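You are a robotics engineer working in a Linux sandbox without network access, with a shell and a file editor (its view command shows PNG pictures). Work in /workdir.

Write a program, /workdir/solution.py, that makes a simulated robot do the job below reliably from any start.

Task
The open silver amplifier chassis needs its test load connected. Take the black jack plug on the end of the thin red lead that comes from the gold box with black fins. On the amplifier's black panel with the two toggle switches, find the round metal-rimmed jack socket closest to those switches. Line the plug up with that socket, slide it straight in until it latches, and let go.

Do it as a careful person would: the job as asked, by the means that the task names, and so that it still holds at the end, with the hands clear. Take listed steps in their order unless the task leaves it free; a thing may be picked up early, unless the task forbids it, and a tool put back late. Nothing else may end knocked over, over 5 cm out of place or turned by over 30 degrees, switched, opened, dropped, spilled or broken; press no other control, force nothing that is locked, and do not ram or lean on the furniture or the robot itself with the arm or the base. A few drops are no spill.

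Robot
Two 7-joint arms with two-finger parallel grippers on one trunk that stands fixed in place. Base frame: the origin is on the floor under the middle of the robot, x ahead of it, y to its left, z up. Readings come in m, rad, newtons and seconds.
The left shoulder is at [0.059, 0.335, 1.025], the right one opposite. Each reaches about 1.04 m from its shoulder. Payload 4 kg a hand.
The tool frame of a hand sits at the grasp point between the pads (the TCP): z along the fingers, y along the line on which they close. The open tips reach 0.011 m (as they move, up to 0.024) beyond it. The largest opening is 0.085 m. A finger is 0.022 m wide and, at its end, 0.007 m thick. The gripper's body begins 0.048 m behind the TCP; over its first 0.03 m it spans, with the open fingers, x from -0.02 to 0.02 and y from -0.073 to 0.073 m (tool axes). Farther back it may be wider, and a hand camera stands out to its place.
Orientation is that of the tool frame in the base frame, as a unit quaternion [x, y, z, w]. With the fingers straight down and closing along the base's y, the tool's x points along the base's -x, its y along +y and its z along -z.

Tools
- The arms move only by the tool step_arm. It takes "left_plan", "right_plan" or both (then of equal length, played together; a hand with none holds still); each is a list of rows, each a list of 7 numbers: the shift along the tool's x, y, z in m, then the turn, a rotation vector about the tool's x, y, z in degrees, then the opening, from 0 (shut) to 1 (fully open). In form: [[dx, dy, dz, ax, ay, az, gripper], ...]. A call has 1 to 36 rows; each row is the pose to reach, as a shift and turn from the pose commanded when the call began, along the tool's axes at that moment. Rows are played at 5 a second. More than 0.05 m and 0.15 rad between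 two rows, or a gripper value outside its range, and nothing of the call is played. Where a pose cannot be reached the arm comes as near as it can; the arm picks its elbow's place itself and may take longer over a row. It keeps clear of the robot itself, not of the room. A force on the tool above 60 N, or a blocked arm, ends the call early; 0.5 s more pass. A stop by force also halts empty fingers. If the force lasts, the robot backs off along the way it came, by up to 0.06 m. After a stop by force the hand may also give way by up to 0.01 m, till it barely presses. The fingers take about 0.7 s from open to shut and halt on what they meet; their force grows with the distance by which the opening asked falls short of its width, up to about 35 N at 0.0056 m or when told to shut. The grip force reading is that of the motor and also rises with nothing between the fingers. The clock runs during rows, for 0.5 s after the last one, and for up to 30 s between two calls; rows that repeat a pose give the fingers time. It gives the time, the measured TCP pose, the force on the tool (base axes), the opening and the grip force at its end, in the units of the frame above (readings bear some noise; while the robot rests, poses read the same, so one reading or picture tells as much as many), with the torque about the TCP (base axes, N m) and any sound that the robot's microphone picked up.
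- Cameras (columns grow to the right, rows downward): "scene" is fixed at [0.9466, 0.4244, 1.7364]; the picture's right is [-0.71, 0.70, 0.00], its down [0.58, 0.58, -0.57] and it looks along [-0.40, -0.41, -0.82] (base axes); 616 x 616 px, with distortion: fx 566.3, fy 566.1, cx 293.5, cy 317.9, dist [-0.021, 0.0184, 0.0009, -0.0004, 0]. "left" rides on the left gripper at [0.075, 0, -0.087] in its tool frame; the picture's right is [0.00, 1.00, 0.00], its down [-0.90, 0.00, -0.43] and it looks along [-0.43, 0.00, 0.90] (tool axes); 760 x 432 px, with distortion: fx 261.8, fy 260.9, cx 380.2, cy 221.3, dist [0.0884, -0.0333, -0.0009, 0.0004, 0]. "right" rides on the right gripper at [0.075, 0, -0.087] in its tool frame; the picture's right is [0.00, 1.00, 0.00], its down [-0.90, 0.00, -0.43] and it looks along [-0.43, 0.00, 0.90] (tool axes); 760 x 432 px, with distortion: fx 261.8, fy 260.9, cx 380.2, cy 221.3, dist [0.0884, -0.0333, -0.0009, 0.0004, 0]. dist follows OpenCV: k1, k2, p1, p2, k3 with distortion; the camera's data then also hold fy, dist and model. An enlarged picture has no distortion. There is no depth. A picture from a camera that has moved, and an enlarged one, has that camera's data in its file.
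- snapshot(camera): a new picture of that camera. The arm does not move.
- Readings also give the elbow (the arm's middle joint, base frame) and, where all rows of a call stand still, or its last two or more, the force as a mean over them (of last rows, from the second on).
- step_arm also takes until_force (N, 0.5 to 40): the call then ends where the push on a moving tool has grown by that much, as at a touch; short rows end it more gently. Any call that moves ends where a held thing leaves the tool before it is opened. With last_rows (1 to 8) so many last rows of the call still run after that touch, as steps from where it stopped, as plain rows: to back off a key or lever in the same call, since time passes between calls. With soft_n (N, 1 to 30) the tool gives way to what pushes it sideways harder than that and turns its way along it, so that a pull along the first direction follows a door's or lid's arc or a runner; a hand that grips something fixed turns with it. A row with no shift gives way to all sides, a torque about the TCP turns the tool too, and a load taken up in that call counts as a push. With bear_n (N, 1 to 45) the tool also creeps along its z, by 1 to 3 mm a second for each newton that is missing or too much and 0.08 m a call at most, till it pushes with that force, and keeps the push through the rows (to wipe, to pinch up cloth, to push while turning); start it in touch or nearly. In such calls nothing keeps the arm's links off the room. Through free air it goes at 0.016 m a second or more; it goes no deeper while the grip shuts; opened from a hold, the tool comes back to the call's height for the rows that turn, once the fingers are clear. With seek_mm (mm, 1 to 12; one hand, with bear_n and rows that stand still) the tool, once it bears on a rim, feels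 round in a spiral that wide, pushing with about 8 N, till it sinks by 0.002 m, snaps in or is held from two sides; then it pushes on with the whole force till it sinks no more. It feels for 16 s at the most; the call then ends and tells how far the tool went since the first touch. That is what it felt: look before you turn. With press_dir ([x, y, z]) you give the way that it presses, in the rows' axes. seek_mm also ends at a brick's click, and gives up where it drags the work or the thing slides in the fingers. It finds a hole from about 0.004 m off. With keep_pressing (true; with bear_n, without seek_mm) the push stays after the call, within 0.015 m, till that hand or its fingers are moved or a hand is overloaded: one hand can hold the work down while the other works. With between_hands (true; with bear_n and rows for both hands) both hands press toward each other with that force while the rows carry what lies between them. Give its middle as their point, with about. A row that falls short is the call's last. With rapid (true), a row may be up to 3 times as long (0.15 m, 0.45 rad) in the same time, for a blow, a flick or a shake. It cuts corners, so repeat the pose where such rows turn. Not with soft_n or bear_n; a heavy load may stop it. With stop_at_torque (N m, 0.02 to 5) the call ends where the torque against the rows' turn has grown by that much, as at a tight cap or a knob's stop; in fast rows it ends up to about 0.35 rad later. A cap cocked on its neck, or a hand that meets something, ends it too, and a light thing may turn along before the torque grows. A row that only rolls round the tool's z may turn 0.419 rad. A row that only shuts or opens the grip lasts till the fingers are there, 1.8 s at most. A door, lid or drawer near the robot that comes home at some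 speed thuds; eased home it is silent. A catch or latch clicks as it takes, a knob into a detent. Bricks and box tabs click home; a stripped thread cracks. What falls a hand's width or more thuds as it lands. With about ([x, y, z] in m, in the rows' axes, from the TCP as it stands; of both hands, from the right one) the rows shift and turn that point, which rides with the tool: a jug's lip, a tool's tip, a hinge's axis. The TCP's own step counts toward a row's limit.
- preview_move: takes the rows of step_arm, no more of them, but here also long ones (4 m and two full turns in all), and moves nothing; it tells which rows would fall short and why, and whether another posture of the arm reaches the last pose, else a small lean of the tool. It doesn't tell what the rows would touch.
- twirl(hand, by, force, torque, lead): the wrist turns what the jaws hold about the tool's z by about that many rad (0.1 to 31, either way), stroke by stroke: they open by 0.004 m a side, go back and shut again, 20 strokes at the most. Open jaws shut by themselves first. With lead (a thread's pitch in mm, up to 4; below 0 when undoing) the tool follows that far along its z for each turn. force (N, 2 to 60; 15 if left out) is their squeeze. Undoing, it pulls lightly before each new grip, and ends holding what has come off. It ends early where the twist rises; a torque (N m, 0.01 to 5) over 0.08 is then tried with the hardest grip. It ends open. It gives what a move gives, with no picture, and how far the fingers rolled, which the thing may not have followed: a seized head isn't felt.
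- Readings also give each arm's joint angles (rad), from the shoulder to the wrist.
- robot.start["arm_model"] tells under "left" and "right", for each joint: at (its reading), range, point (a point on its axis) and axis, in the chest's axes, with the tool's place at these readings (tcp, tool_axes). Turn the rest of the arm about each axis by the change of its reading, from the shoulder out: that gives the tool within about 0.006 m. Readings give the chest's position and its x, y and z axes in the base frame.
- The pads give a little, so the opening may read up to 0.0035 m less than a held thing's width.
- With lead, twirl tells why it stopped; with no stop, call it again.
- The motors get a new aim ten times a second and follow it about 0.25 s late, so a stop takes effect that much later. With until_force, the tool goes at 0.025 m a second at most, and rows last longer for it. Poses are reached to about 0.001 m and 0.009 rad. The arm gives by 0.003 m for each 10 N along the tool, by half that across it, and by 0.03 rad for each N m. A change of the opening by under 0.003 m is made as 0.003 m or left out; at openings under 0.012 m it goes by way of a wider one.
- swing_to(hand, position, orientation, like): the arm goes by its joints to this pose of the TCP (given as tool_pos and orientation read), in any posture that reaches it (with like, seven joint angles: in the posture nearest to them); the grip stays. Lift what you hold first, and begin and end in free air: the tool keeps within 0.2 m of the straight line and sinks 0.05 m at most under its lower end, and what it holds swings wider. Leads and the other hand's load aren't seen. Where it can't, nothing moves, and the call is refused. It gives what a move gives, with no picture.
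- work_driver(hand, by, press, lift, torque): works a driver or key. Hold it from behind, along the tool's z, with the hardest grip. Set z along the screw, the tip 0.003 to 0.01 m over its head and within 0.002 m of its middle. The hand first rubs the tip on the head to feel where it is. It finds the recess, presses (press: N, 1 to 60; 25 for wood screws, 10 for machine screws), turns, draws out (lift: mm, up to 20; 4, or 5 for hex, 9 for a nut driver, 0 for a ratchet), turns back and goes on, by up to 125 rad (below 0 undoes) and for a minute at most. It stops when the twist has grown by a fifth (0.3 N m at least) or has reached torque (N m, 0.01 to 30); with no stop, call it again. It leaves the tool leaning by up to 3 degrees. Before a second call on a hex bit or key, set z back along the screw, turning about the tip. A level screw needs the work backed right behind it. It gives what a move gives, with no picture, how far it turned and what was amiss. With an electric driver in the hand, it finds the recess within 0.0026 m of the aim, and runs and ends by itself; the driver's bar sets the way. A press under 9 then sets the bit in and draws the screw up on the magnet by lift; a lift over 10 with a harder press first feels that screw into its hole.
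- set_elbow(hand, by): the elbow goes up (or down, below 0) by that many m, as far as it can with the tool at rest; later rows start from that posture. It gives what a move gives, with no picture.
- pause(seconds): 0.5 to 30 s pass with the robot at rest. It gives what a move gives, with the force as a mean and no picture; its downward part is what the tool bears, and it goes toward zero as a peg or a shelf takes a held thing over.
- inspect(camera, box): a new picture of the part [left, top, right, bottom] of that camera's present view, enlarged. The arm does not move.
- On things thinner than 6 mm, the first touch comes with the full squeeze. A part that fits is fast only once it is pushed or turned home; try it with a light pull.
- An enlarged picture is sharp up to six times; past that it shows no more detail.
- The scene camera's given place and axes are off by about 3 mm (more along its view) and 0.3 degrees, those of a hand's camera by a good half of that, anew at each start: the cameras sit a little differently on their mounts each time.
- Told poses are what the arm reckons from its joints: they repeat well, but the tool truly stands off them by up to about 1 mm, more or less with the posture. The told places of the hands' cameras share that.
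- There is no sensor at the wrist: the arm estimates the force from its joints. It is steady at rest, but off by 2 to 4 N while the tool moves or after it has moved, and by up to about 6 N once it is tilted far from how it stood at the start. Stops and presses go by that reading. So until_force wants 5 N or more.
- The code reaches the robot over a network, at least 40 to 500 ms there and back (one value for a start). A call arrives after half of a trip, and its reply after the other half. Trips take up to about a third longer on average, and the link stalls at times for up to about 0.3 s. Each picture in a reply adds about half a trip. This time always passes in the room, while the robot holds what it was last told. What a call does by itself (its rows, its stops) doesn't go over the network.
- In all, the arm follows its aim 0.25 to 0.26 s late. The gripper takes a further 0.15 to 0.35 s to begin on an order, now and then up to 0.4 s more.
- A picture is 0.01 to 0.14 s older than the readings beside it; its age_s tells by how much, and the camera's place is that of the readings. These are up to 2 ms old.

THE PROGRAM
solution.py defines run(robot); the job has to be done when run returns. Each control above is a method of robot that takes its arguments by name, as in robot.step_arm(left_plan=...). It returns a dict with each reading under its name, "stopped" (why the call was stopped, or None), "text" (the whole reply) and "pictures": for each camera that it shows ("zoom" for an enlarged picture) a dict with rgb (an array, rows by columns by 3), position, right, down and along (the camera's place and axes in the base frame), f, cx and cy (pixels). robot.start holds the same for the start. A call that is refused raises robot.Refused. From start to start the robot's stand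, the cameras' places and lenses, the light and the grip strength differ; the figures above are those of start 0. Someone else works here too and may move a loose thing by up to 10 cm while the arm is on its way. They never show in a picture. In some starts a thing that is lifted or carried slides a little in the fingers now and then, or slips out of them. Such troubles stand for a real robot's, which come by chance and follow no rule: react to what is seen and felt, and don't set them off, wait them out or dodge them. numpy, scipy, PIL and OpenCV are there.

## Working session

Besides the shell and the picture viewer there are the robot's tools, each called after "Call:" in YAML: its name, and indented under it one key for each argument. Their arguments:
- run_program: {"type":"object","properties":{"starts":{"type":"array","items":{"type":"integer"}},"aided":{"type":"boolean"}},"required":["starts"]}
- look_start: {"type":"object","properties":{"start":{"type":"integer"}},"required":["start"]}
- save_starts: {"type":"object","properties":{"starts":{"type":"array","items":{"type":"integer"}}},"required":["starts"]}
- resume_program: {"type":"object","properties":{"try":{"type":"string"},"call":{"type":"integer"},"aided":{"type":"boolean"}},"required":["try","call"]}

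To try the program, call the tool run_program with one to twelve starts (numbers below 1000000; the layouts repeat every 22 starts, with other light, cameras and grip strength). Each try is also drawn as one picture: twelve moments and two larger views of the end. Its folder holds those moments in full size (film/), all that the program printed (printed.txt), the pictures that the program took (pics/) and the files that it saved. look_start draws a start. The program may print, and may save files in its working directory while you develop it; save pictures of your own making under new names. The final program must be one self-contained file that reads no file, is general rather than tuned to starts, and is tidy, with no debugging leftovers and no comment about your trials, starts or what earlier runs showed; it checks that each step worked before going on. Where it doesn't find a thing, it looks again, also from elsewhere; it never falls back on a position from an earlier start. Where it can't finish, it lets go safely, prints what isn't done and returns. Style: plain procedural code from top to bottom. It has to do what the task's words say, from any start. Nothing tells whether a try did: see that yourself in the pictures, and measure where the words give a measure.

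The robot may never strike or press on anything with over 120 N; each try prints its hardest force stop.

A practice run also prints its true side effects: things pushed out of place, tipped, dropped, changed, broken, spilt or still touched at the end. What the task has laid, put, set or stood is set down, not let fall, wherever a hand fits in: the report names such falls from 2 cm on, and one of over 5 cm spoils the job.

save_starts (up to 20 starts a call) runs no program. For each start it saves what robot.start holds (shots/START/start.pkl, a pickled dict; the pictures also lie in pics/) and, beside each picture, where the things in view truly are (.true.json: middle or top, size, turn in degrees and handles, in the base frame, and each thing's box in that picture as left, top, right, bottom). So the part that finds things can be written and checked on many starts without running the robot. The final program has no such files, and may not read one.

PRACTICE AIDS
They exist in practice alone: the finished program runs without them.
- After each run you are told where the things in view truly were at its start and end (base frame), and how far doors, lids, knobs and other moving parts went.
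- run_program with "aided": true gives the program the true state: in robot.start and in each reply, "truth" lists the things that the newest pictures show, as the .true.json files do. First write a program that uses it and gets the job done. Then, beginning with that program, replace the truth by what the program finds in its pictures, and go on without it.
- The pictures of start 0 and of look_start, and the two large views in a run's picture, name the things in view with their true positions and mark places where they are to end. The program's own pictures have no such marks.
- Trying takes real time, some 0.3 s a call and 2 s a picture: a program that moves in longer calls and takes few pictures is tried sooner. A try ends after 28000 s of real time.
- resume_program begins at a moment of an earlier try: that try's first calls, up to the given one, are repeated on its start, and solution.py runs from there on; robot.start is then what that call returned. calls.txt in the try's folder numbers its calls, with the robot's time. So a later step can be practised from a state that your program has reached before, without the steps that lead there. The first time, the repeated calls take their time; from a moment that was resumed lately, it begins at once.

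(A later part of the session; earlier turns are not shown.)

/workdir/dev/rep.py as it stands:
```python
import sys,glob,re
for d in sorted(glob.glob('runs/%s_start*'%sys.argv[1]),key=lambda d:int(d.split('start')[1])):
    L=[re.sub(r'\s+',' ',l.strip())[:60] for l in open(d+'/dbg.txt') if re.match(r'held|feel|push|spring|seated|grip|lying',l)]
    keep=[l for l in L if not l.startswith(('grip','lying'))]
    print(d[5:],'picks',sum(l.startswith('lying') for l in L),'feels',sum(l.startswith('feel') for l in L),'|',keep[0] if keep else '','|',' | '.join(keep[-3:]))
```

```bash
cd /workdir && wc -l dev/sol.py && cat dev/sol.py
```

```text
718 dev/sol.py
"""Plugs the test load's jack plug into the amplifier socket that is closest to the toggle switches.

The right hand's camera finds the socket and then watches it from the side. The left hand picks the plug
up, lines it up as seen by both hand cameras, pushes it home and lets go.
"""
import cv2
import numpy as np
from numpy.linalg import norm
from scipy import ndimage
from scipy.spatial.transform import Rotation

AHEAD, LEFT, UP = np.eye(3)

# The jack plug, measured from its shoulder (the barrel's front face) toward the tip: (place, radius) in m.
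BARREL = [(-0.0445, 0.0036), (-0.0375, 0.0036), (-0.0295, 0.0065), (-0.001, 0.0065)]
FRONT = [(0.0, 0.0058), (0.0, 0.0035)]
SHAFT = [(0.002, 0.00317), (0.022, 0.00317), (0.0239, 0.0022), (0.028, 0.00295), (0.031, 0.0007)]
SHAFT_LENGTH = 0.031
BARREL_RADIUS = 0.0065
WASHER_RADIUS = 0.0086      # a socket's metal rim
SOCKET_HEIGHT = 0.004       # how far its mouth stands out from the panel

PRINT_SIZE = np.array([0.035, 0.018])   # half the patch of the panel by which the socket is known again
PRINT_PITCH = 0.00025

CAMERA_PLACE = np.array([0.075, 0.0, -0.087])
CAMERA_TILT = np.radians(25.45)
LEFT_SHOULDER = np.array([0.059, 0.335, 1.025])
GRASP_POSTURE = [0.25, 0.9, -0.05, 1.35, 0.8, 1.1, -2.3]
LEAN = np.radians(40)       # the hand leans back over the lead, so that it stays clear of the panel
HELD = np.array([[0.01, 0.0, 0.0355], [np.cos(LEAN), 0.0, np.sin(LEAN)]])   # plug's shoulder and way, tool frame
AJAR = 0.38                 # the opening round the barrel
SLANT = 18                  # degrees by which the plug is slanted while its tip finds the hole

now = {}                    # the robot's newest readings


class NotDone(Exception):
    """A step has failed for good; the message says which."""


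# ---------------------------------------------------------------- geometry

def unit(v):
    return v / norm(v, axis=-1, keepdims=True)


def frame(z, x_hint):
    """Axes (as columns) with the given z, and x as near to x_hint as can be."""
    z = unit(z)
    x = unit(x_hint - z * (x_hint @ z))
    return np.column_stack([x, np.cross(z, x), z])


def direction(yaw):
    return np.stack([np.cos(yaw), np.sin(yaw), 0 * yaw], -1)


def circle(count):
    return direction(np.arange(count) * 2 * np.pi / count)[:, :2]


def grid(*axes):
    return np.stack(np.meshgrid(*axes, indexing="ij"), -1).reshape(-1, len(axes))


def best_of(score, tries):
    values = np.concatenate([score(tries[k:k + 1000]) for k in range(0, len(tries), 1000)])
    return tries[values.argmax()], values.max()


def search(score, start, reach, step, rounds=3):
    """The best parameters within reach of start, and their score: a full grid, then ever finer ones."""
    counts = np.round(np.divide(reach, step))
    best, value = best_of(score, start + step * grid(*[np.arange(-n, n + 1) for n in counts]))
    for k in range(1, rounds + 1):
        best, value = best_of(score, best + np.divide(step, 2 ** k) * grid(*[np.arange(-2, 3)] * len(step)))
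    return best, value


# ---------------------------------------------------------------- pictures

def view(picture):
    """A picture as an ideal pinhole view."""
    lens = np.array([[picture["f"], 0, picture["cx"]], [0, picture.get("fy", picture["f"]), picture["cy"]], [0, 0, 1]])
    rgb = picture["rgb"]
    if "dist" in picture:
        rgb = cv2.undistort(rgb, lens, np.array(picture["dist"], float))
    return {"rgb": rgb, "grey": cv2.cvtColor(rgb, cv2.COLOR_RGB2GRAY), "eye": np.array(picture["position"], float),
            "matrix": lens @ np.array([picture["right"], picture["down"], picture["along"]])}


def project(v, points):
    q = (points - v["eye"]) @ v["matrix"].T
    return q[..., :2] / np.maximum(q[..., 2:], 1e-6)


def rays(v, pixels):
    return unit(np.column_stack([pixels, np.ones(len(pixels))]) @ np.linalg.inv(v["matrix"]).T)


def sample(v, image, points):
    """The values of one of the view's images at points of the room; nan outside the picture."""
    pixels = project(v, points).astype(np.float32).reshape(-1, points.shape[-2], 2)
    values = cv2.remap(image.astype(np.float32), pixels, None, cv2.INTER_LINEAR, borderValue=[np.nan] * 4)
    return values.reshape(points.shape[:-1] + image.shape[2:])


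def triangulate(a, pixels_a, b, pixels_b):
    """Where the rays of two views pass each other, and by what angle they miss."""
    p, q, base = rays(a, pixels_a), rays(b, pixels_b), b["eye"] - a["eye"]
    cos = (p * q).sum(1)
    s = (p @ base - cos * (q @ base)) / np.maximum(1 - cos ** 2, 1e-9)
    on_a, on_b = a["eye"] + s[:, None] * p, b["eye"] + (s * cos - q @ base)[:, None] * q
    return (on_a + on_b) / 2, norm(on_a - on_b, axis=1) / np.maximum(s, 1e-6)


def point_cloud(a, b):
    """The places of the features that two views share."""
    sift = cv2.SIFT_create(contrastThreshold=0.01)
    (keys_a, marks_a), (keys_b, marks_b) = [sift.detectAndCompute(v["grey"], None) for v in (a, b)]
    if min(len(keys_a), len(keys_b)) < 20:
        return np.zeros((0, 3))
    pairs = [m for m, n in cv2.BFMatcher().knnMatch(marks_a, marks_b, k=2) if m.distance < 0.8 * n.distance]
    points, miss = triangulate(a, np.reshape([keys_a[m.queryIdx].pt for m in pairs], (-1, 2)),
                               b, np.reshape([keys_b[m.trainIdx].pt for m in pairs], (-1, 2)))
    return points[miss < 0.005]


# ---------------------------------------------------------------- seeing the amplifier

def see_circuit_board(a, b):
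    """The middle of the open chassis' green board, from two views."""
    middles = []
    for v in (a, b):
        red, green, blue = np.moveaxis(cv2.blur(v["rgb"], (3, 3)).astype(float), 2, 0)
        mask = (green > 1.3 * red + 10) & (green > 1.12 * blue + 5)
        labels, count = ndimage.label(ndimage.binary_closing(mask, np.ones((11, 11))))
        areas = ndimage.sum(mask & (labels > 0), labels, range(count + 1))
        if areas.max() < 1200:
            return None
        middles.append(np.argwhere(labels == areas.argmax()).mean(0)[None, ::-1])
    point, miss = triangulate(a, middles[0], b, middles[1])
    return point[0] if miss[0] < 0.05 and 0.2 < norm(point[0] - a["eye"]) < 0.9 else None


def see_panel(a, b, near):
    """The upright printed face near a place: its middle and its axes (along, up, inward)."""
    points = point_cloud(a, b)
    points = points[(np.abs(points - near) < [0.2, 0.35, 0.08]).all(1)]
    if len(points) < 40:
        return None
    flat, best = points[:, :2], np.zeros(len(points), bool)
    for i, j in np.random.default_rng(0).integers(len(points), size=(400, 2)):
        line = flat[j] - flat[i]
        on_line = np.abs((flat - flat[i]) @ [-line[1], line[0]]) < 0.001 * norm(line)
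        if on_line.sum() > best.sum():
            best = on_line
    if best.sum() < 40:
        return None
    for _ in range(3):
        middle = points[best].mean(0)
        normal = np.linalg.svd(flat[best] - middle[:2], full_matrices=False)[2][1]
        best = np.abs((flat - middle[:2]) @ normal) < 0.001
    inward = np.append(normal, 0) * np.sign(normal @ (middle - a["eye"])[:2])
    return middle, np.column_stack([np.cross(UP, inward), UP, inward])


def face_points(middle, axes, half_length, half_height, pitch):
    """A raster of points on the panel."""
    along, up = np.meshgrid(np.arange(-half_length, half_length, pitch), np.arange(-half_height, half_height, pitch))
    return middle + along[..., None] * axes[:, 0] + up[..., None] * axes[:, 1]


def see_washers(views, middle, axes):
    """Round bright washers on the black panel: their places, how clear each is, and which have a dark hole."""
    pitch = 0.0005
    points = face_points(middle, axes, 0.22, 0.035, pitch)
    edges, holes = [], []
    for v in views:
        face = np.log(sample(v, v["grey"], points) + 10)
        rings = {mm: np.array([np.roll(face, (-round(dy), -round(dx)), (0, 1)) for dx, dy in circle(32) * mm / 1000 / pitch])
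                 for mm in np.arange(6, 12.5, 0.5)}
        edges.append([np.nan_to_num(np.clip((rings[mm - 1] - rings[mm + 1]) / 0.6, -1, 1)).mean(0) for mm in np.arange(8, 11, 0.5)])
        holes.append(np.median(rings[6], 0) - ndimage.minimum_filter(cv2.blur(np.nan_to_num(face), (5, 5)), 5))
    score = np.mean(edges, 0).max(0)
    found = (score == ndimage.maximum_filter(score, 31)) & (score > 0.6)
    return points[found], score[found], np.mean(holes, 0)[found] > 0.8


def see_socket(views, middle, axes):
    """The socket that is closest to the pair of toggle switches."""
    places, scores, hollow = see_washers(views, middle, axes)
    sockets = places[hollow & (scores > 0.75)]
    solid = np.flatnonzero(~hollow)
    pairs = [[i, j] for i in solid for j in solid
             if 0.018 < (places[j] - places[i]) @ axes[:, 0] < 0.05 and abs(places[j, 2] - places[i, 2]) < 0.004]
    switches = max(pairs, key=lambda pair: scores[pair].sum(), default=None)
    dbg('washers', np.round(scores[hollow], 2), np.round(np.sort(scores[~hollow])[::-1][:4], 2), switches and np.round(scores[switches], 2)) #D
    if switches is None or scores[switches].mean() < 0.75 or not len(sockets):
        return None
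    return sockets[norm(sockets - places[switches].mean(0), axis=1).argmin()]


def see_rim(v, near, axes):
    """The exact middle of a socket's washer on the panel."""
    spokes = circle(72) @ axes[:, :2].T

    def edge(tries):
        middles = (near + tries[:, :2] @ axes[:, :2].T)[:, None]
        inside, outside = [sample(v, v["grey"], middles + (tries[:, 2, None, None] + d) * spokes) for d in (-0.0002, 0.0002)]
        return np.nan_to_num(np.tanh((inside - outside) / 60)).mean(1)

    best, score = search(edge, [0, 0, WASHER_RADIUS], [0.004, 0.004, 0.0004], [0.0002] * 3)
    dbg('rim', np.round(best * 1000, 2), round(score, 2)) #D
    return near + axes[:, :2] @ best[:2] if score > 0.45 else None


def print_pattern(v, points):
    """The fine light and dark of the print at a raster of points on the panel."""
    face = np.log(np.nan_to_num(sample(v, v["grey"], points)) + 30)
    return np.tanh(4 * (cv2.GaussianBlur(face, (0, 0), 1.2) - cv2.GaussianBlur(face, (0, 0), 6)))


def describe_socket(v, washer, axes, panel_height):
    """A socket as seen from straight ahead: its mouth, the panel's axes, and the print round it."""
    middle = np.array([*washer[:2], panel_height])
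    return {"washer": washer, "mouth": washer - SOCKET_HEIGHT * axes[:, 2], "axes": axes, "middle": middle,
            "print": print_pattern(v, face_points(middle, axes, *PRINT_SIZE, PRINT_PITCH))}


def see_washer_again(v, socket):
    """The place on the panel's plane at which a view shows the socket, as told by the print round it."""
    axes, margin = socket["axes"], 0.024
    seen = print_pattern(v, face_points(socket["middle"], axes, *PRINT_SIZE + margin, PRINT_PITCH))
    column, row = cv2.minMaxLoc(cv2.matchTemplate(seen, socket["print"], cv2.TM_CCOEFF_NORMED))[3]
    try:
        score, warp = cv2.findTransformECC(socket["print"], seen, np.float32([[1, 0, column], [0, 1, row]]), cv2.MOTION_AFFINE)
    except cv2.error:
        return None
    pixel = ((socket["washer"] - socket["middle"]) @ axes[:, :2] + PRINT_SIZE) / PRINT_PITCH
    offset = (warp @ [*pixel, 1] - pixel) * PRINT_PITCH - margin
    dbg(' tie', round(score, 2), np.round(offset * 1000, 2), np.round(warp[:, :2].ravel(), 3)) #D
    return socket["washer"] + axes[:, :2] @ offset if score > 0.35 and norm(warp[:, :2] - np.eye(2)) < 0.25 else None


def camera_error(v, socket):
    """The least shift of a view's told place that brings the socket to where it was first seen."""
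    seen = see_washer_again(v, socket)
    if seen is None:
        return None
    sight = unit(seen - v["eye"])
    return (socket["washer"] - seen) @ (np.eye(3) - np.outer(sight, sight))


# ---------------------------------------------------------------- seeing the plug

def beside(v, shoulders, ways, places):
    """Points at (place, offset) on both sides of plug poses, in the plane that faces the view."""
    across = unit(np.cross(ways, shoulders - v["eye"]))
    places = np.concatenate([places, places * [1, -1]])
    return shoulders[:, None] + places[:, :1] * ways[:, None] + places[:, 1:] * across[:, None]


def black_and_red(v):
    """How black and how red each pixel is, 0 to 1."""
    rgb = cv2.GaussianBlur(v["rgb"].astype(np.float32), (0, 0), 0.7)
    red, green, blue = np.moveaxis(rgb, 2, 0)
    black = np.clip(1.6 - 3 * rgb.max(2) / np.percentile(rgb.max(2), 75), 0, 1)
    redness = (red - green - 1.5 * np.maximum(green - blue, 0)) / (red + 20)
    return black, np.clip(redness * 4, 0, 1)


def plug_likeness(v, black, red, shoulders, ways):
    """A black barrel of the right size that lies free, with a thin red lead at its back."""
    def mean(image, along, across):
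        return np.nan_to_num(sample(v, image, beside(v, shoulders, ways, grid(along, across)))).mean(1)

    barrel = mean(black, np.linspace(-0.03, -0.003, 7), [0.0015, 0.004])
    boot = mean(black, [-0.044, -0.04, -0.036], [0.001])
    flanks = mean(black, np.linspace(-0.045, 0, 7), [0.0105])
    ahead = mean(black, [0.004, 0.009, 0.016], [0.0055])
    lead = mean(red, [-0.052, -0.056, -0.06], [0.0007]) - mean(red, [-0.052, -0.056, -0.06], [0.008])
    return np.minimum(barrel + 0.5 * boot - flanks - 0.5 * ahead, 3 * lead) / 1.5 + 0.2 * barrel


def see_lying_plug(views, height):
    """The plug on a top of about the given height: its shoulder and the way that it points."""
    images = [black_and_red(v) for v in views]

    def likeness(tries, count=len(views)):
        ways = direction(tries[:, 3])
        return np.mean([plug_likeness(views[k], *images[k], tries[:, :3] + 0.02 * ways, ways) for k in range(count)], 0)

    v, (black, red) = views[0], images[0]
    scale = norm(v["matrix"][0]) / (v["eye"][2] - height)
    near_red = ndimage.distance_transform_edt(red < 0.4) < 0.035 * scale
    depth = ndimage.distance_transform_edt(black > 0.5)
    spots = np.argwhere(near_red & (depth > 0.002 * scale) & (depth < 0.008 * scale) & (depth == ndimage.maximum_filter(depth, 3)))
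    if not len(spots):
        return None
    lines = rays(v, spots[::len(spots) // 600 + 1, ::-1])
    middles = v["eye"] + lines * (height + BARREL_RADIUS - v["eye"][2]) / np.minimum(lines[:, 2:], -0.1)
    yaws = np.arange(0, 2 * np.pi, 0.1)
    best, _ = best_of(lambda t: likeness(t, 1), np.column_stack([np.repeat(middles, len(yaws), 0), np.tile(yaws, len(middles))]))
    slide = np.append((best[:3] - v["eye"]) / (best[2] - v["eye"][2]), 0)
    best, _ = best_of(likeness, best + np.arange(-0.03, 0.04, 0.002)[:, None] * slide)
    best, score = search(likeness, best, [0.004, 0.004, 0.002, 0.1], [0.001, 0.001, 0.002, 0.05], 1)
    dbg('lying', np.round(best, 4), round(score, 2)) #D
    return (best[:3] + 0.02 * direction(best[3]), direction(best[3])) if score > 0.6 else None


def top_height(a, b):
    """The height of the table top that two views show."""
< truncated lines 317-401 >

def aim(robot, hand, eye, target, top):
    """Takes a hand's camera to a place and points it at a target, with the picture's top toward top."""
    axes = frame(target - eye, top) @ Rotation.from_rotvec([0, CAMERA_TILT, 0]).as_matrix()
    move(robot, hand, eye - axes @ CAMERA_PLACE, axes, 1)


def look_from(robot, hand, eye, target, top, times=1):
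    aim(robot, hand, eye, target, top)
    return look(robot, hand, target if times > 1 else None, times)


def nudge(robot, socket, shift, pace=0.01, **options):
    """Shifts the left hand's commanded pose (along, up, in), without turning it."""
    shift = pose("left")[1].T @ socket["axes"] @ shift
    count = int(norm(shift) / pace) + 1
    step(robot, "left", [[*shift * k / count, 0, 0, 0, 0] for k in range(1, count + 1)], **options)


def rest(robot, seconds=1.0):
    now.update(robot.pause(seconds=seconds))


def swing(robot, position, axes, posture):
    now.update(robot.swing_to(hand="left", position=position.tolist(), like=list(posture),
                              orientation=Rotation.from_matrix(axes).as_quat().tolist()))


def ease_off(robot):
    """Aims the left hand at the pose that it has, so that it stops pressing and does not spring when it opens."""
    swing(robot, *pose("left"), now["left_joint angles"])


def holding():
    return abs(now["left_opening"] - 2 * BARREL_RADIUS) < 0.003


def grip_axes(way, roll=0.0):
    """The tool's axes for holding a plug that points this way, rolled about it from upright toward its left."""
    back = UP * np.cos(roll) + np.cross(UP, way) * np.sin(roll)
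    return frame(way * np.sin(LEAN) - back * np.cos(LEAN), way)


def grasp_point(shoulder, way):
    """Where the TCP goes so that the fingers' ends clear the table and stay behind the plug's shoulder."""
    return shoulder - grip_axes(way) @ HELD[0]


def plug_pose(socket, held, place, roll):
    """The tool's pose that has the held plug straight, with its tip at a place (along, up, in) from the mouth."""
    inward = socket["axes"][:, 2]
    axes = grip_axes(inward, roll) @ Rotation.align_vectors([HELD[1]], [held[1]])[0].as_matrix()
    return socket["mouth"] + socket["axes"] @ place - SHAFT_LENGTH * inward - axes @ held[0], axes


def tip_place(socket, held):
    """Where the held plug's tip is (along, up, in) from the socket's mouth."""
    position, axes = pose("left")
    return (position + axes @ (held[0] + SHAFT_LENGTH * held[1]) - socket["mouth"]) @ socket["axes"]


def least_roll(socket, held):
    """The hand rolls toward its own shoulder only as far as its reach asks, to stay clear of the switches."""
    for roll in np.radians(np.arange(25, 46)):
        position, axes = plug_pose(socket, held, [0, 0, SHAFT_LENGTH], roll)
        if norm(position - 0.31 * axes[:, 2] - LEFT_SHOULDER) < 0.69:
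            break
    return roll


# ---------------------------------------------------------------- the steps of the job

def find_socket(robot):
    """Finds the wanted socket, and leaves the right camera watching it from above and from the right."""
    for y, lift in ((-0.28, 0.0), (-0.16, 0.02), (-0.42, 0.04), (-0.28, -0.02)):
        board = see_circuit_board(*[look_from(robot, "right", np.array([0.45, y + dy, 1.18]), np.array([0.85, y + dy, 0.92]), -UP)
                                    for dy in (0.06, -0.06)])
        if board is None:
            continue
        views = [look_from(robot, "right", board + [-0.37, dy, 0.065 + lift], board + [-0.12, dy, 0.025], -UP, 2) for dy in (-0.03, 0.06)]
        panel = see_panel(*views, board)
        if panel is None:
            continue
        middle, axes = panel
        washer = see_socket(views, middle, axes)
        if washer is None:
            continue
        front = look_from(robot, "right", washer - 0.23 * axes[:, 2], washer, -UP, 5)
        washer = see_rim(front, washer, axes)
        if washer is None:
            continue
        move(robot, "right", pose("right")[0] + 0.15 * UP, pose("right")[1], 1)
        aim(robot, "right", washer + axes @ [-0.17, 0.21, -0.144], washer + axes @ [-0.02, -0.02, -0.084], -axes[:, 2])
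        side = look(robot, "right", washer, 5)
        seen = see_washer_again(side, describe_socket(front, washer, axes, middle[2]))
        if seen is None:
            continue
        washer = triangulate(front, project(front, washer[None]), side, project(side, seen[None]))[0][0]
        washer = see_rim(front, washer, axes)
        if washer is not None:
            dbg('socket', np.round(washer, 4), round(np.degrees(np.arctan2(axes[1, 2], axes[0, 2])), 2)) #D
            return describe_socket(front, washer, axes, middle[2])
    raise NotDone("the socket next to the toggle switches was not found")


def find_plug(robot):
    """The lying plug's shoulder and the way that it points."""
    for x, y in ((0.57, 0.31), (0.5, 0.12), (0.5, 0.48)):
        views = [look_from(robot, "left", np.array([x, y + dy, 1.1]), np.array([x + 0.12, y + dy, 0.75]), -AHEAD) for dy in (-0.06, 0.06)]
        height = top_height(*views)
        plug = None if height is None else see_lying_plug(views, height)
        if plug is not None:
            return plug
    raise NotDone("the plug was not found")


def check_lying_plug(robot, shoulder, way):
    """The lying plug's pose from close above, or None if it is no longer there."""
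    v = look(robot, "left", shoulder - 0.01 * way, 2)
    seen, way, _ = fit_outline(v, shoulder, way, 0.009, 0.2)
    if plug_likeness(v, *black_and_red(v), seen[None], way[None])[0] < 0.6:
        return None
    return v["eye"] + (seen - v["eye"]) * (shoulder[2] - v["eye"][2]) / (seen[2] - v["eye"][2]), unit(way * [1, 1, 0])


def pick_up(robot):
    """Grips the plug by its barrel and lifts it; gives the hand's pose over the spot, or None if it was missed."""
    plug = find_plug(robot)
    swing(robot, grasp_point(*plug) + 0.08 * UP, grip_axes(plug[1]), GRASP_POSTURE)
    for height in (0.025, 0.02):
        plug = check_lying_plug(robot, *plug)
        if plug is None:
            return None
        move(robot, "left", grasp_point(*plug) + height * UP, grip_axes(plug[1]), AJAR, 0.02)
    move(robot, "left", grasp_point(*plug) - 0.02 * UP, grip_axes(plug[1]), AJAR, 0.002, until_force=6)
    move(robot, "left", pose("left")[0] + 0.001 * UP, grip_axes(plug[1]), AJAR)
    plug = check_lying_plug(robot, plug[0] + (pose("left")[0] - grasp_point(*plug)) * UP, plug[1])
    if plug is not None:
        move(robot, "left", grasp_point(*plug), grip_axes(plug[1]), AJAR)
        step(robot, "left", np.zeros((1, 7)))
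        dbg('grip', np.round(pose("left")[0], 3), now['left_opening'], now['left_grip_force']) #D
    move(robot, "left", pose("left")[0] + 0.04 * UP, pose("left")[1], 0 if holding() else AJAR, 0.015)
    return pose("left") if holding() else None


def socket_unmoved(robot, socket):
    error = camera_error(look(robot, "right", socket["washer"], 5), socket)
    return error is not None and norm(error) < 0.004


def waiting_pose(socket):
    """Beyond the amplifier's end, low over the bench."""
    return plug_pose(socket, HELD, [0.3, -0.04, -0.05], 0.0)


def carry(robot, socket):
    """Takes the plug along the bench to in front of the socket; gives the socket, found anew if it was moved."""
    for waiting in (True, False):
        if not socket_unmoved(robot, socket):
            socket = find_socket(robot)
        goal = waiting_pose(socket) if waiting else plug_pose(socket, HELD, [0, 0, -0.045], least_roll(socket, HELD))
        if holding():
            move(robot, "left", *goal, 0, 0.025)
            if now["stopped"]: print('carry', now["stopped"], np.round(pose("left")[0], 3)) #D
    return socket


def measure_held(robot, socket, held):
    """The plug's shoulder and way in the tool's frame, as the two hand cameras see it beside the socket."""
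    rest(robot, 1.5)
    position, axes = pose("left")
    shoulder, way = position + axes @ held[0], axes @ held[1]
    errors = [camera_error(look(robot, hand, socket["washer"], times), socket) for hand, times in (("right", 5), ("left", 3))]
    if any(error is None for error in errors):
        return None
    views = [look(robot, "right", shoulder - 0.008 * way, 5), look(robot, "left", shoulder + 0.012 * way, 3.5)]
    plug = see_held_plug([dict(v, eye=v["eye"] + error) for v, error in zip(views, errors)], shoulder, way)
    return None if plug is None else np.array([plug[0] - position, plug[1]]) @ axes


def hold_before(robot, socket, held, distance):
    """Sets the plug straight on the socket's axis, with its tip this far in front of the mouth."""
    return move(robot, "left", *plug_pose(socket, held, [0, 0, -distance], least_roll(socket, held)), 0, 0.01)


def line_up(robot, socket, held):
    """Lines the plug up by sight; gives its pose in the hand, or None if that is not fit to push."""
    held = measure_held(robot, socket, held) if holding() else None
    if held is not None: dbg('held', np.round(held[0] * 1000, 1), np.round(np.degrees(held[1] - HELD[1]), 1)) #D
    if held is None or (held[0] - HELD[0]) @ HELD[1] < -0.006 or norm(held[1] - HELD[1]) > np.radians(14):
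        return None
    return held if hold_before(robot, socket, held, 0.012) else None


def feel_in(robot, socket, held):
    """Gets the tip past the rim; true if it did.

    The hole has less play than the arm. So the plug is slanted till one edge of its end dips into the hole,
    is eased against the hole's wall, and is set straight as it goes in."""
    tip, turn = (held[0] + SHAFT_LENGTH * held[1]).tolist(), np.cross(held[1], [0, SLANT, 0])
    aside = -0.0013 * (pose("left")[1][:, 1] @ socket["axes"]) * [1, 1, 0]
    step(robot, "left", [[0, 0, 0, *turn * k / 6, 0] for k in range(1, 7)], about=tip)
    for k in range(5):          # each stop lands a little off, so the sideways error is averaged over them
        error = [0, 0, -0.002] - aside - tip_place(socket, held)
        nudge(robot, socket, error / [k + 1, k + 1, 5 - k])
        rest(robot, 0.5)
    nudge(robot, socket, [0, 0, 0.007], 0.0002, until_force=5)
    touch = tip_place(socket, held) #D
    rows = np.arange(1, 37)
    path = np.outer(np.interp(rows, [0, 10, 20, 32], [0, 2, 2, 1]), aside)
    path[:, 2] = np.interp(rows, [0, 10, 16, 28, 36], [0, 0.0002, 0.0009, 0.002, 0.0045])
    turns = np.outer(np.interp(rows, [14, 32], [0, 1]), -turn)
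    step(robot, "left", np.column_stack([path @ socket["axes"].T @ pose("left")[1], turns, 0 * rows]), about=tip, until_force=8)
    dbg('feel', np.round(touch * 1000, 1), np.round(tip_place(socket, held) * 1000, 1), (now["stopped"] or '')[11:18]) #D
    return not now["stopped"] and tip_place(socket, held)[2] > 0.0035


def push_home(robot, socket):
    """Pushes straight on, a little harder each time, and eases off; true if the latch was heard."""
    inward = (pose("left")[1].T @ socket["axes"][:, 2]).tolist()
    for force in (12, 16, 20, 23, 26):
        step(robot, "left", np.zeros((12, 7)), bear_n=force, soft_n=2, press_dir=inward)
        latched = "heard: snap" in now["text"]
        if latched:
            break
    ease_off(robot)
    dbg('push', force, latched, now["left_ft_force"], now["left_joint angles"][3]) #D
    return latched


def insert(robot, socket):
    """Brings the held plug home; where that fails, the hand goes back to its waiting place. True if it latched."""
    held = line_up(robot, socket, HELD)
    for _ in range(8):
        held = None if held is None else line_up(robot, socket, held)
        if held is None:
            break
        if feel_in(robot, socket, held) and push_home(robot, socket):
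            return True
        nudge(robot, socket, [0, 0, -0.012 - tip_place(socket, held)[2]], 0.003)
        hold_before(robot, socket, held, 0.012)
    nudge(robot, socket, [0, 0, -0.03])
    move(robot, "left", *waiting_pose(socket), 0, 0.025)
    return False


def let_go(robot, way):
    """Opens only a little, as the switches are near, and draws the hand back over the lead."""
    before = pose("left")[0] #D
    step(robot, "left", [[0, 0, 0, 0, 0, 0, 0.21]])
    position, axes = pose("left")
    dbg('spring', np.round((position - before) @ axes * 1000, 1)) #D
    move(robot, "left", position - 0.012 * (axes[:, 2] + way), axes, 0.21, 0.004)
    move(robot, "left", position - 0.012 * way - 0.12 * axes[:, 2], axes, AJAR, 0.02)


def seated(robot, socket):
    """Whether the right camera shows the barrel right against the socket."""
    inward = socket["axes"][:, 2]
    v = look(robot, "right", socket["mouth"] - 0.015 * inward, 5)
    error = camera_error(v, socket)
    if error is None:
        return False
    shoulder, _, score = fit_outline(dict(v, eye=v["eye"] + error), socket["mouth"], inward, 0.012, 0.1)
    dbg('seated', np.round((shoulder - socket["mouth"]) @ socket["axes"] * 1000, 1), round(score, 2)) #D
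    return score > 0.6 and norm(shoulder - socket["mouth"]) < 0.005


def put_back(robot, spot):
    """Takes the left hand back over the spot where the plug lay and, if it holds the plug, sets it down there."""
    position, axes = spot
    move(robot, "left", position, axes, 0, 0.025)
    if holding():
        move(robot, "left", position - 0.045 * UP, axes, 0, 0.002, until_force=6)
        step(robot, "left", [[0, 0, 0, 0, 0, 0, AJAR]])


def stand_back(robot):
    """Lifts the left hand clear and returns the arm to the posture in which it began."""
    move(robot, "left", pose("left")[0] + 0.12 * UP, pose("left")[1], AJAR, 0.02)
    swing(robot, *pose("left", robot.start), robot.start["left_joint angles"])


def run(robot):
    now.update(robot.start)
    spot = None
    try:
        socket = find_socket(robot)
        for _ in range(5):
            spot = pick_up(robot)
            if spot is not None:
                socket = carry(robot, socket)
                if holding() and insert(robot, socket):
                    break
                put_back(robot, spot)
            print('AGAIN', spot is not None, now['clock']) #D
            stand_back(robot)
        else:
            raise NotDone("the plug could not be brought into the socket")
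        let_go(robot, socket["axes"][:, 2])
        if not seated(robot, socket):
            raise NotDone("the plug latched, but it is not seen to sit against the socket")
        print("The plug is latched in the socket next to the switches.")
    except (NotDone, robot.Refused) as problem:
        print("Not done:", problem)
        if spot is not None and holding():
            put_back(robot, spot)
            stand_back(robot)


def T(robot, cam): #D
    if 'truth' not in robot.start: return #D
    for t in robot.snapshot(camera=cam).get('truth', []): #D
        if t['name'] == 'speaker plug': q, Q = pose('left'); print('   truth', t['centre'], t['tilt'], np.round(Q.T @ (t['centre'] - q) * 1000)) #D


def dbg(*a, **k): #D
    open('dbg.txt', 'a').write(' '.join(map(str, a)) + '\n') #D
```

```bash
cd /workdir && ls && ls dev && python3 dev/rep.py 036 | head -120
```

```text
dev
pics
runs
shots
solution.py
start0
tab.py
__pycache__
base.py
e1.py
e2.py
e3.py
e4.py
e5.py
e6.py
e7.py
eB.py
eC.py
eD.py
eE.py
eF.py
eG.py
eH.py
eI.py
eJ.py
eK.py
eL.py
eM.py
ik.py
ld.py
lib.py
mont.py
rep.py
sol.py
sol_v1.py
sol_v2.py
t1.py
t10.py
t2.py
t3.py
t4.py
t5.py
t6.py
t7.py
t8.py
t9.py
vis.py
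036_start25 picks 1 feels 1 | held [ 8.4 0.1 33.6] [ 0.1 0.1 -0.2] | push 20 True [-0.2, 1.6, -1.5] 0.89 | spring [ 0.1 0. -0.1] | seated [0.1 0.1 3. ] 1.08
036_start26 picks 1 feels 1 | held [ 9.9 -0.2 31.6] [-0.2 -0.3 0.3] | push 20 True [-0.6, -1.4, 0.1] 0.648 | spring [0. 0. 0.] | seated [0.1 0.1 3.3] 1.07
036_start27 picks 1 feels 1 | held [ 8.6 0.6 33.4] [ 2. -0.1 -2.6] | push 26 True [-1.8, 2.6, -1.5] 0.677 | spring [ 0. 0. -0.1] | seated [0.2 0.2 3. ] 1.02
036_start28 picks 1 feels 1 | held [ 9.7 1.3 32.1] [-0.6 -0.1 0.7] | push 20 True [0.2, 2.3, -2.4] 0.967 | spring [-0. 0.1 0. ] | seated [0.2 0.1 2.9] 1.12
036_start30 picks 1 feels 1 | held [ 9.9 -2.3 35. ] [ 0.6 -0.1 -0.7] | push 26 True [-2.3, 0.2, -0.9] 0.862 | spring [-0. 0.6 -0.3] | seated [-0.3 -0.2 2.9] 1.08
036_start31 picks 1 feels 1 | held [ 9.7 2.2 33.4] [-0.3 -0.3 0.3] | push 20 True [0.7, 1.0, 0.1] 0.935 | spring [ 0.1 0. -0.1] | seated [0.2 0.1 3.3] 1.09
036_start32 picks 1 feels 2 | held [13.3 -0.4 32.1] [ 0. -1. -0.] | push 20 True [-1.3, -0.4, 0.5] 0.731 | spring [0. 0. 0.] | seated [-0.1 -0.1 0.4] 1.04
036_start33 picks 1 feels 1 | held [ 9.1 -0.9 33.8] [-0.5 -0.6 0.6] | push 20 True [-1.1, -2.6, -0.3] 0.731 | spring [0. 0. 0.] | seated [-0.2 -0.1 2.9] 1.12
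036_start34 picks 1 feels 1 | held [ 7.8 0.7 34.6] [-0.2 -1.1 0.2] | push 20 True [-2.5, 1.4, -0.7] 0.757 | spring [ 0.2 0.3 -0.2] | seated [-0. 0. 3.2] 1.07
036_start35 picks 1 feels 1 | held [ 7.6 2. 33.1] [ 0.1 -0.3 -0.1] | push 20 True [-0.7, 0.5, -0.5] 0.579 | spring [ 0.2 0.1 -0.2] | seated [-0.3 -0.2 2.9] 1.09
036_start36 picks 1 feels 1 | held [11.6 -0.4 29.7] [ 5.6 -0.3 -7.9] | push 23 True [-3.7, 2.7, 1.1] 0.787 | spring [0. 0. 0.] | seated [0.1 0.1 3.1] 1.1
036_start37 picks 1 feels 1 | held [11.1 2.5 32.9] [ 2.6 0.4 -3.3] | push 23 True [-1.7, -1.6, 2.1] 0.583 | spring [0. 0. 0.] | seated [0.1 0.1 2.9] 1.06
```

```bash
cd /workdir && sed -n 312,405p dev/sol.py; ls runs | tail -15; ls runs/036_start32
```

```text
def top_height(a, b):
    """The height of the table top that two views show."""
    heights = point_cloud(a, b)[:, 2]
    heights = heights[(heights > 0.4) & (heights < a["eye"][2] - 0.15)]
    if len(heights) < 10:
        return None
    votes = (np.abs(heights - heights[:, None]) < 0.003).sum(1)
    return np.median(heights[np.abs(heights - heights[votes.argmax()]) < 0.004])


def outline(profile, spacing, depth):
    """Pairs of points (place, radius) just inside and just outside a turned profile."""
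    points, normals = [], []
    for a, b in zip(np.array(profile[:-1]), np.array(profile[1:])):
        count = max(1, int(norm(b - a) / spacing))
        points += [a + (b - a) * (k + 0.5) / count for k in range(count)]
        normals += [unit(np.array([a[1] - b[1], b[0] - a[0]])) * depth] * count
    return np.subtract(points, normals), np.add(points, normals)


def fit_outline(v, shoulder, way, reach, turn):
    """Slides and turns the plug across a view till its outline fits: its shoulder, its way and the score."""
    shade = np.log(cv2.GaussianBlur(v["rgb"].astype(np.float32), (0, 0), 0.7) + 20)
    black = black_and_red(v)[0]
    across = unit(np.cross(way, shoulder - v["eye"]))
    shaft, barrel, front = outline(SHAFT, 0.001, 0.0003), outline(BARREL, 0.002, 0.0004), outline(FRONT, 0.001, 0.0007)

    def poses(tries):
        ways = unit(way + tries[:, 2:] * across)
        return shoulder + tries[:, :1] * across + tries[:, 1:2] * way, ways

    def fit(tries):
        def contrast(image, sides):
            inside, outside = [sample(v, image, beside(v, *poses(tries), side)) for side in sides]
            return np.nan_to_num(inside - outside)

        metal = np.tanh(norm(contrast(shade, shaft), axis=2) / 0.4)
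        return metal.mean(1) + contrast(black, barrel).mean(1) + 0.3 * contrast(black, front).mean(1)

    best, score = search(fit, np.zeros(3), [reach, reach, turn], [0.0004, 0.001, 0.02])
    shoulders, ways = poses(best[None])
    dbg(' outline', np.round(best * [1000, 1000, 57.3], 2), round(score, 2)) #D
    return shoulders[0], ways[0], score


def see_held_plug(views, shoulder, way):
    """The held plug's shoulder and way, from two views and a first guess."""
    for reach, turn in ((0.009, 0.3), (0.002, 0.04)):
        shoulders, ways, scores = map(np.array, zip(*[fit_outline(v, shoulder, way, reach, turn) for v in views]))
        if scores.min() < 0.4:
            return None
        normals = unit(np.cross(ways, shoulders - [v["eye"] for v in views]))
        line = unit(np.cross(*normals))
        way = line * np.sign(line @ way)
        shoulder = np.linalg.solve([*normals, way], [*(normals * shoulders).sum(1), shoulders.mean(0) @ way])
    return shoulder, way


# ---------------------------------------------------------------- moving and looking

def pose(hand, readings=now):
    return np.array(readings[hand + "_tool_pos"], float), Rotation.from_quat(readings[hand + "_orientation"]).as_matrix()


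def step(robot, hand, rows, **options):
    now.update(robot.step_arm(**{hand + "_plan": np.array(rows, float).tolist()}, **options))


def move(robot, hand, position, axes, opening, pace=0.04, **options):
    """Goes straight to a pose, by pace m a row; true if it got there."""
    here, turned = pose(hand)
    shift, turn = turned.T @ (position - here), Rotation.from_matrix(turned.T @ axes).as_rotvec()
    count = min(36, int(max(norm(shift), norm(turn) / 3) / pace) + 1)
    step(robot, hand, [[*shift * k / count, *np.degrees(turn) * k / count, opening] for k in range(1, count + 1)], **options)
    if now["stopped"] or norm(pose(hand)[0] - position) > 0.003: dbg('  short', hand, np.round(position, 3), np.round(pose(hand)[0] - position, 4), now["stopped"]) #D
    return not now["stopped"] and norm(pose(hand)[0] - position) < 0.005


def look(robot, hand, target=None, times=1):
    """A view from a hand's camera, enlarged round a target if one is given."""
    v = view(robot.snapshot(camera=hand)["pictures"][hand])
    if target is None:
        return v
    size = np.array(v["grey"].shape[::-1])
    half = size / times / 2
    middle = np.clip(project(v, target), half, size - half)
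    return view(robot.inspect(camera=hand, box=[int(c) for c in (*middle - half, *middle + half)])["pictures"]["zoom"])


def aim(robot, hand, eye, target, top):
    """Takes a hand's camera to a place and points it at a target, with the picture's top toward top."""
    axes = frame(target - eye, top) @ Rotation.from_rotvec([0, CAMERA_TILT, 0]).as_matrix()
    move(robot, hand, eye - axes @ CAMERA_PLACE, axes, 1)
033_start24
034_start23
035_start23
036_start25
036_start26
036_start27
036_start28
036_start30
036_start31
036_start32
036_start33
036_start34
036_start35
036_start36
036_start37
calls.txt
dbg.txt
film
film.png
pics
printed.txt
solution.py
```

View /workdir/runs/036_start32/film.png

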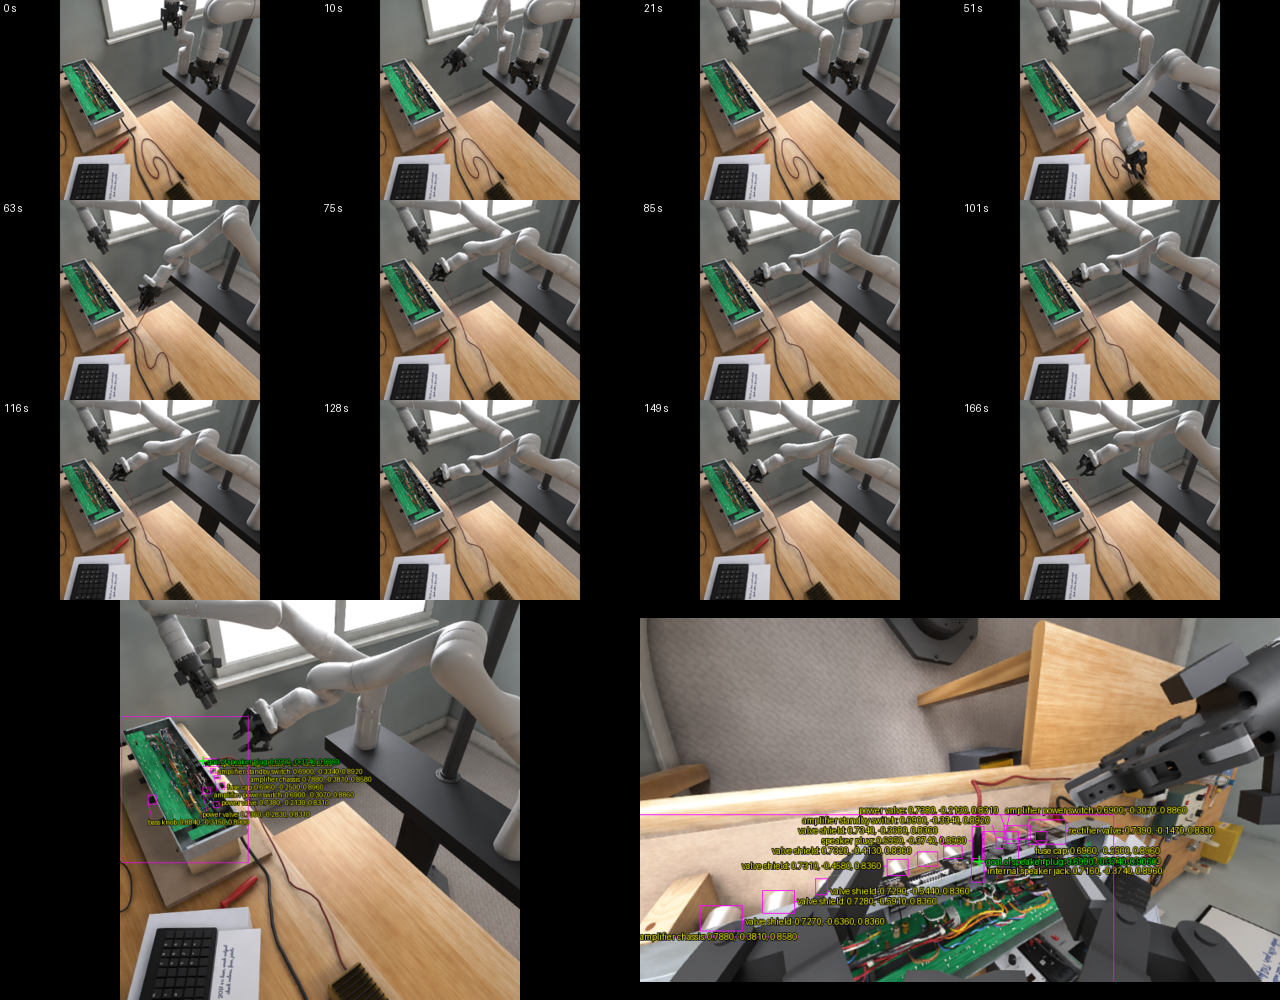

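```bash
cd /workdir && cat runs/036_start32/dbg.txt; cat runs/036_start32/printed.txt; tail -30 runs/036_start32/calls.txt | cut -c1-220
```

```text
washers [0.99 0.99 1.  ] [0.98 0.87] [0.98 0.87]
rim [ 0.4  -0.3   8.62] 0.97
  short right [ 0.607 -0.484  1.023] [-0.0023  0.0068  0.0042] None
 tie 0.76 [-4.19  5.41] [0.976 0.008 0.005 0.98 ]
rim [0.02 0.02 8.78] 0.97
socket [ 0.7041 -0.3716  0.8982] -1.25
lying [0.6263 0.3151 0.7538 1.6   ] 1.11
 outline [-1.35  0.38 -1.58] 1.11
 outline [-0.2  -0.12  0.  ] 1.2
  short left [0.627 0.305 0.755] [ 0.0002 -0.0003  0.0153] stopped in row 17 (left hand): the force on the tool changed by as much as was asked; the commanded pose now lies on the row's line, as far along as the tool got
 outline [-0.1   1.   -0.29] 1.38
grip [0.627 0.306 0.771] 0.0133 34.0
 tie 0.76 [-0.05 -0.04] [0.985 0.008 0.005 0.984]
 tie 0.76 [-0.03 -0.05] [0.985 0.008 0.005 0.984]
 tie 0.77 [-0.03 -0.04] [0.985 0.008 0.005 0.984]
 tie 0.77 [-3.14 -4.24] [ 1.01  -0.013  0.003  0.996]
 outline [4.75 0.75 0.57] 1.1
 outline [0.45 2.   1.  ] 1.25
 outline [-0.05 -1.   -0.29] 1.12
 outline [ 0.   -1.13  0.  ] 1.14
held [13.3 -0.4 32.1] [ 0. -1. -0.]
 tie 0.76 [-0.05 -0.07] [0.985 0.008 0.005 0.985]
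 tie 0.71 [-4.69 -6.05] [ 1.024e+00 -1.000e-02  1.000e-03  1.012e+00]
 outline [ 0.4   1.25 -0.57] 1.1
 outline [ 0.05  0.62 -0.29] 1.09
 outline [-0.1   0.25  0.43] 1.1
 outline [ 0.  -0.5  0. ] 1.1
held [14.1 -0.5 32.4] [-0.  -0.7  0. ]
feel [-0.6  1.2  2.1] [ 0.2 -2.6  1.5] 
 tie 0.77 [-0.34  0.34] [0.983 0.008 0.006 0.983]
 tie 0.72 [-3.92 -5.48] [ 1.018 -0.01   0.002  1.005]
 outline [0.1  0.12 0.86] 1.13
 outline [-0.5  -0.88 -1.  ] 1.13
 outline [0.   0.12 0.14] 1.1
 outline [ 0.  -0.5  0. ] 1.1
held [13.8  0.  31.8] [ 0.8  0.3 -1. ]
feel [-1.4  0.3  2.7] [-0.4 -0.5  8.3] 
push 20 True [-1.3, -0.4, 0.5] 0.731
spring [0. 0. 0.]
 tie 0.72 [-1.37  1.76] [0.974 0.01  0.009 0.976]
 outline [-0.15  0.38 -0.86] 1.04
seated [-0.1 -0.1  0.4] 1.04
The plug is latched in the socket next to the switches.
79 115.2 s inspect
80 115.5 s snapshot
81 115.9 s inspect
82 116.2 s snapshot
83 116.6 s inspect
84 116.9 s snapshot
85 117.2 s inspect
86 119.4 s step_arm
87 121.7 s step_arm
88 122.7 s step_arm
89 124.0 s pause
90 124.9 s step_arm
91 126.1 s pause
92 127.1 s step_arm
93 128.3 s pause
94 129.3 s step_arm
95 130.5 s pause
96 131.4 s step_arm
97 132.7 s pause
98 140.6 s step_arm
99 148.6 s step_arm
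100 151.7 s step_arm
101 154.8 s step_arm
102 158.0 s step_arm
103 159.2 s swing_to
104 160.8 s step_arm
105 162.8 s step_arm
106 164.9 s step_arm
107 165.1 s snapshot
108 165.4 s inspect
```

```bash
cd /workdir && cp dev/sol.py dev/sol_v3.py && cat > dev/strip.sh <<'EOF'
#!/bin/bash
cd /workdir
grep -v '#D$' dev/sol.py | python3 -c "import sys; sys.stdout.write(sys.stdin.read().rstrip()+'\n')" > solution.py
python3 -c "import ast;ast.parse(open('solution.py').read())" && python3 -c "import solution" && wc -l solution.py
python3 -m pyflakes solution.py 2>/dev/null
grep -n "dbg\|#D\|truth\|open(" solution.py
EOF
chmod +x dev/strip.sh && dev/strip.sh; tail -30 solution.py; awk 'length>130' solution.py
```

```text
691 solution.py
def stand_back(robot):
    """Lifts the left hand clear and returns the arm to the posture in which it began."""
    move(robot, "left", pose("left")[0] + 0.12 * UP, pose("left")[1], AJAR, 0.02)
    swing(robot, *pose("left", robot.start), robot.start["left_joint angles"])


def run(robot):
    now.update(robot.start)
    spot = None
    try:
        socket = find_socket(robot)
        for _ in range(5):
            spot = pick_up(robot)
            if spot is not None:
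                socket = carry(robot, socket)
                if holding() and insert(robot, socket):
                    break
                put_back(robot, spot)
            stand_back(robot)
        else:
            raise NotDone("the plug could not be brought into the socket")
        let_go(robot, socket["axes"][:, 2])
        if not seated(robot, socket):
            raise NotDone("the plug latched, but it is not seen to sit against the socket")
        print("The plug is latched in the socket next to the switches.")
    except (NotDone, robot.Refused) as problem:
        print("Not done:", problem)
        if spot is not None and holding():
            put_back(robot, spot)
            stand_back(robot)
        edges.append([np.nan_to_num(np.clip((rings[mm - 1] - rings[mm + 1]) / 0.6, -1, 1)).mean(0) for mm in np.arange(8, 11, 0.5)])
    spots = np.argwhere(near_red & (depth > 0.002 * scale) & (depth < 0.008 * scale) & (depth == ndimage.maximum_filter(depth, 3)))
        views = [look_from(robot, "right", board + [-0.37, dy, 0.065 + lift], board + [-0.12, dy, 0.025], -UP, 2) for dy in (-0.03, 0.06)]
        views = [look_from(robot, "left", np.array([x, y + dy, 1.1]), np.array([x + 0.12, y + dy, 0.75]), -AHEAD) for dy in (-0.06, 0.06)]
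```

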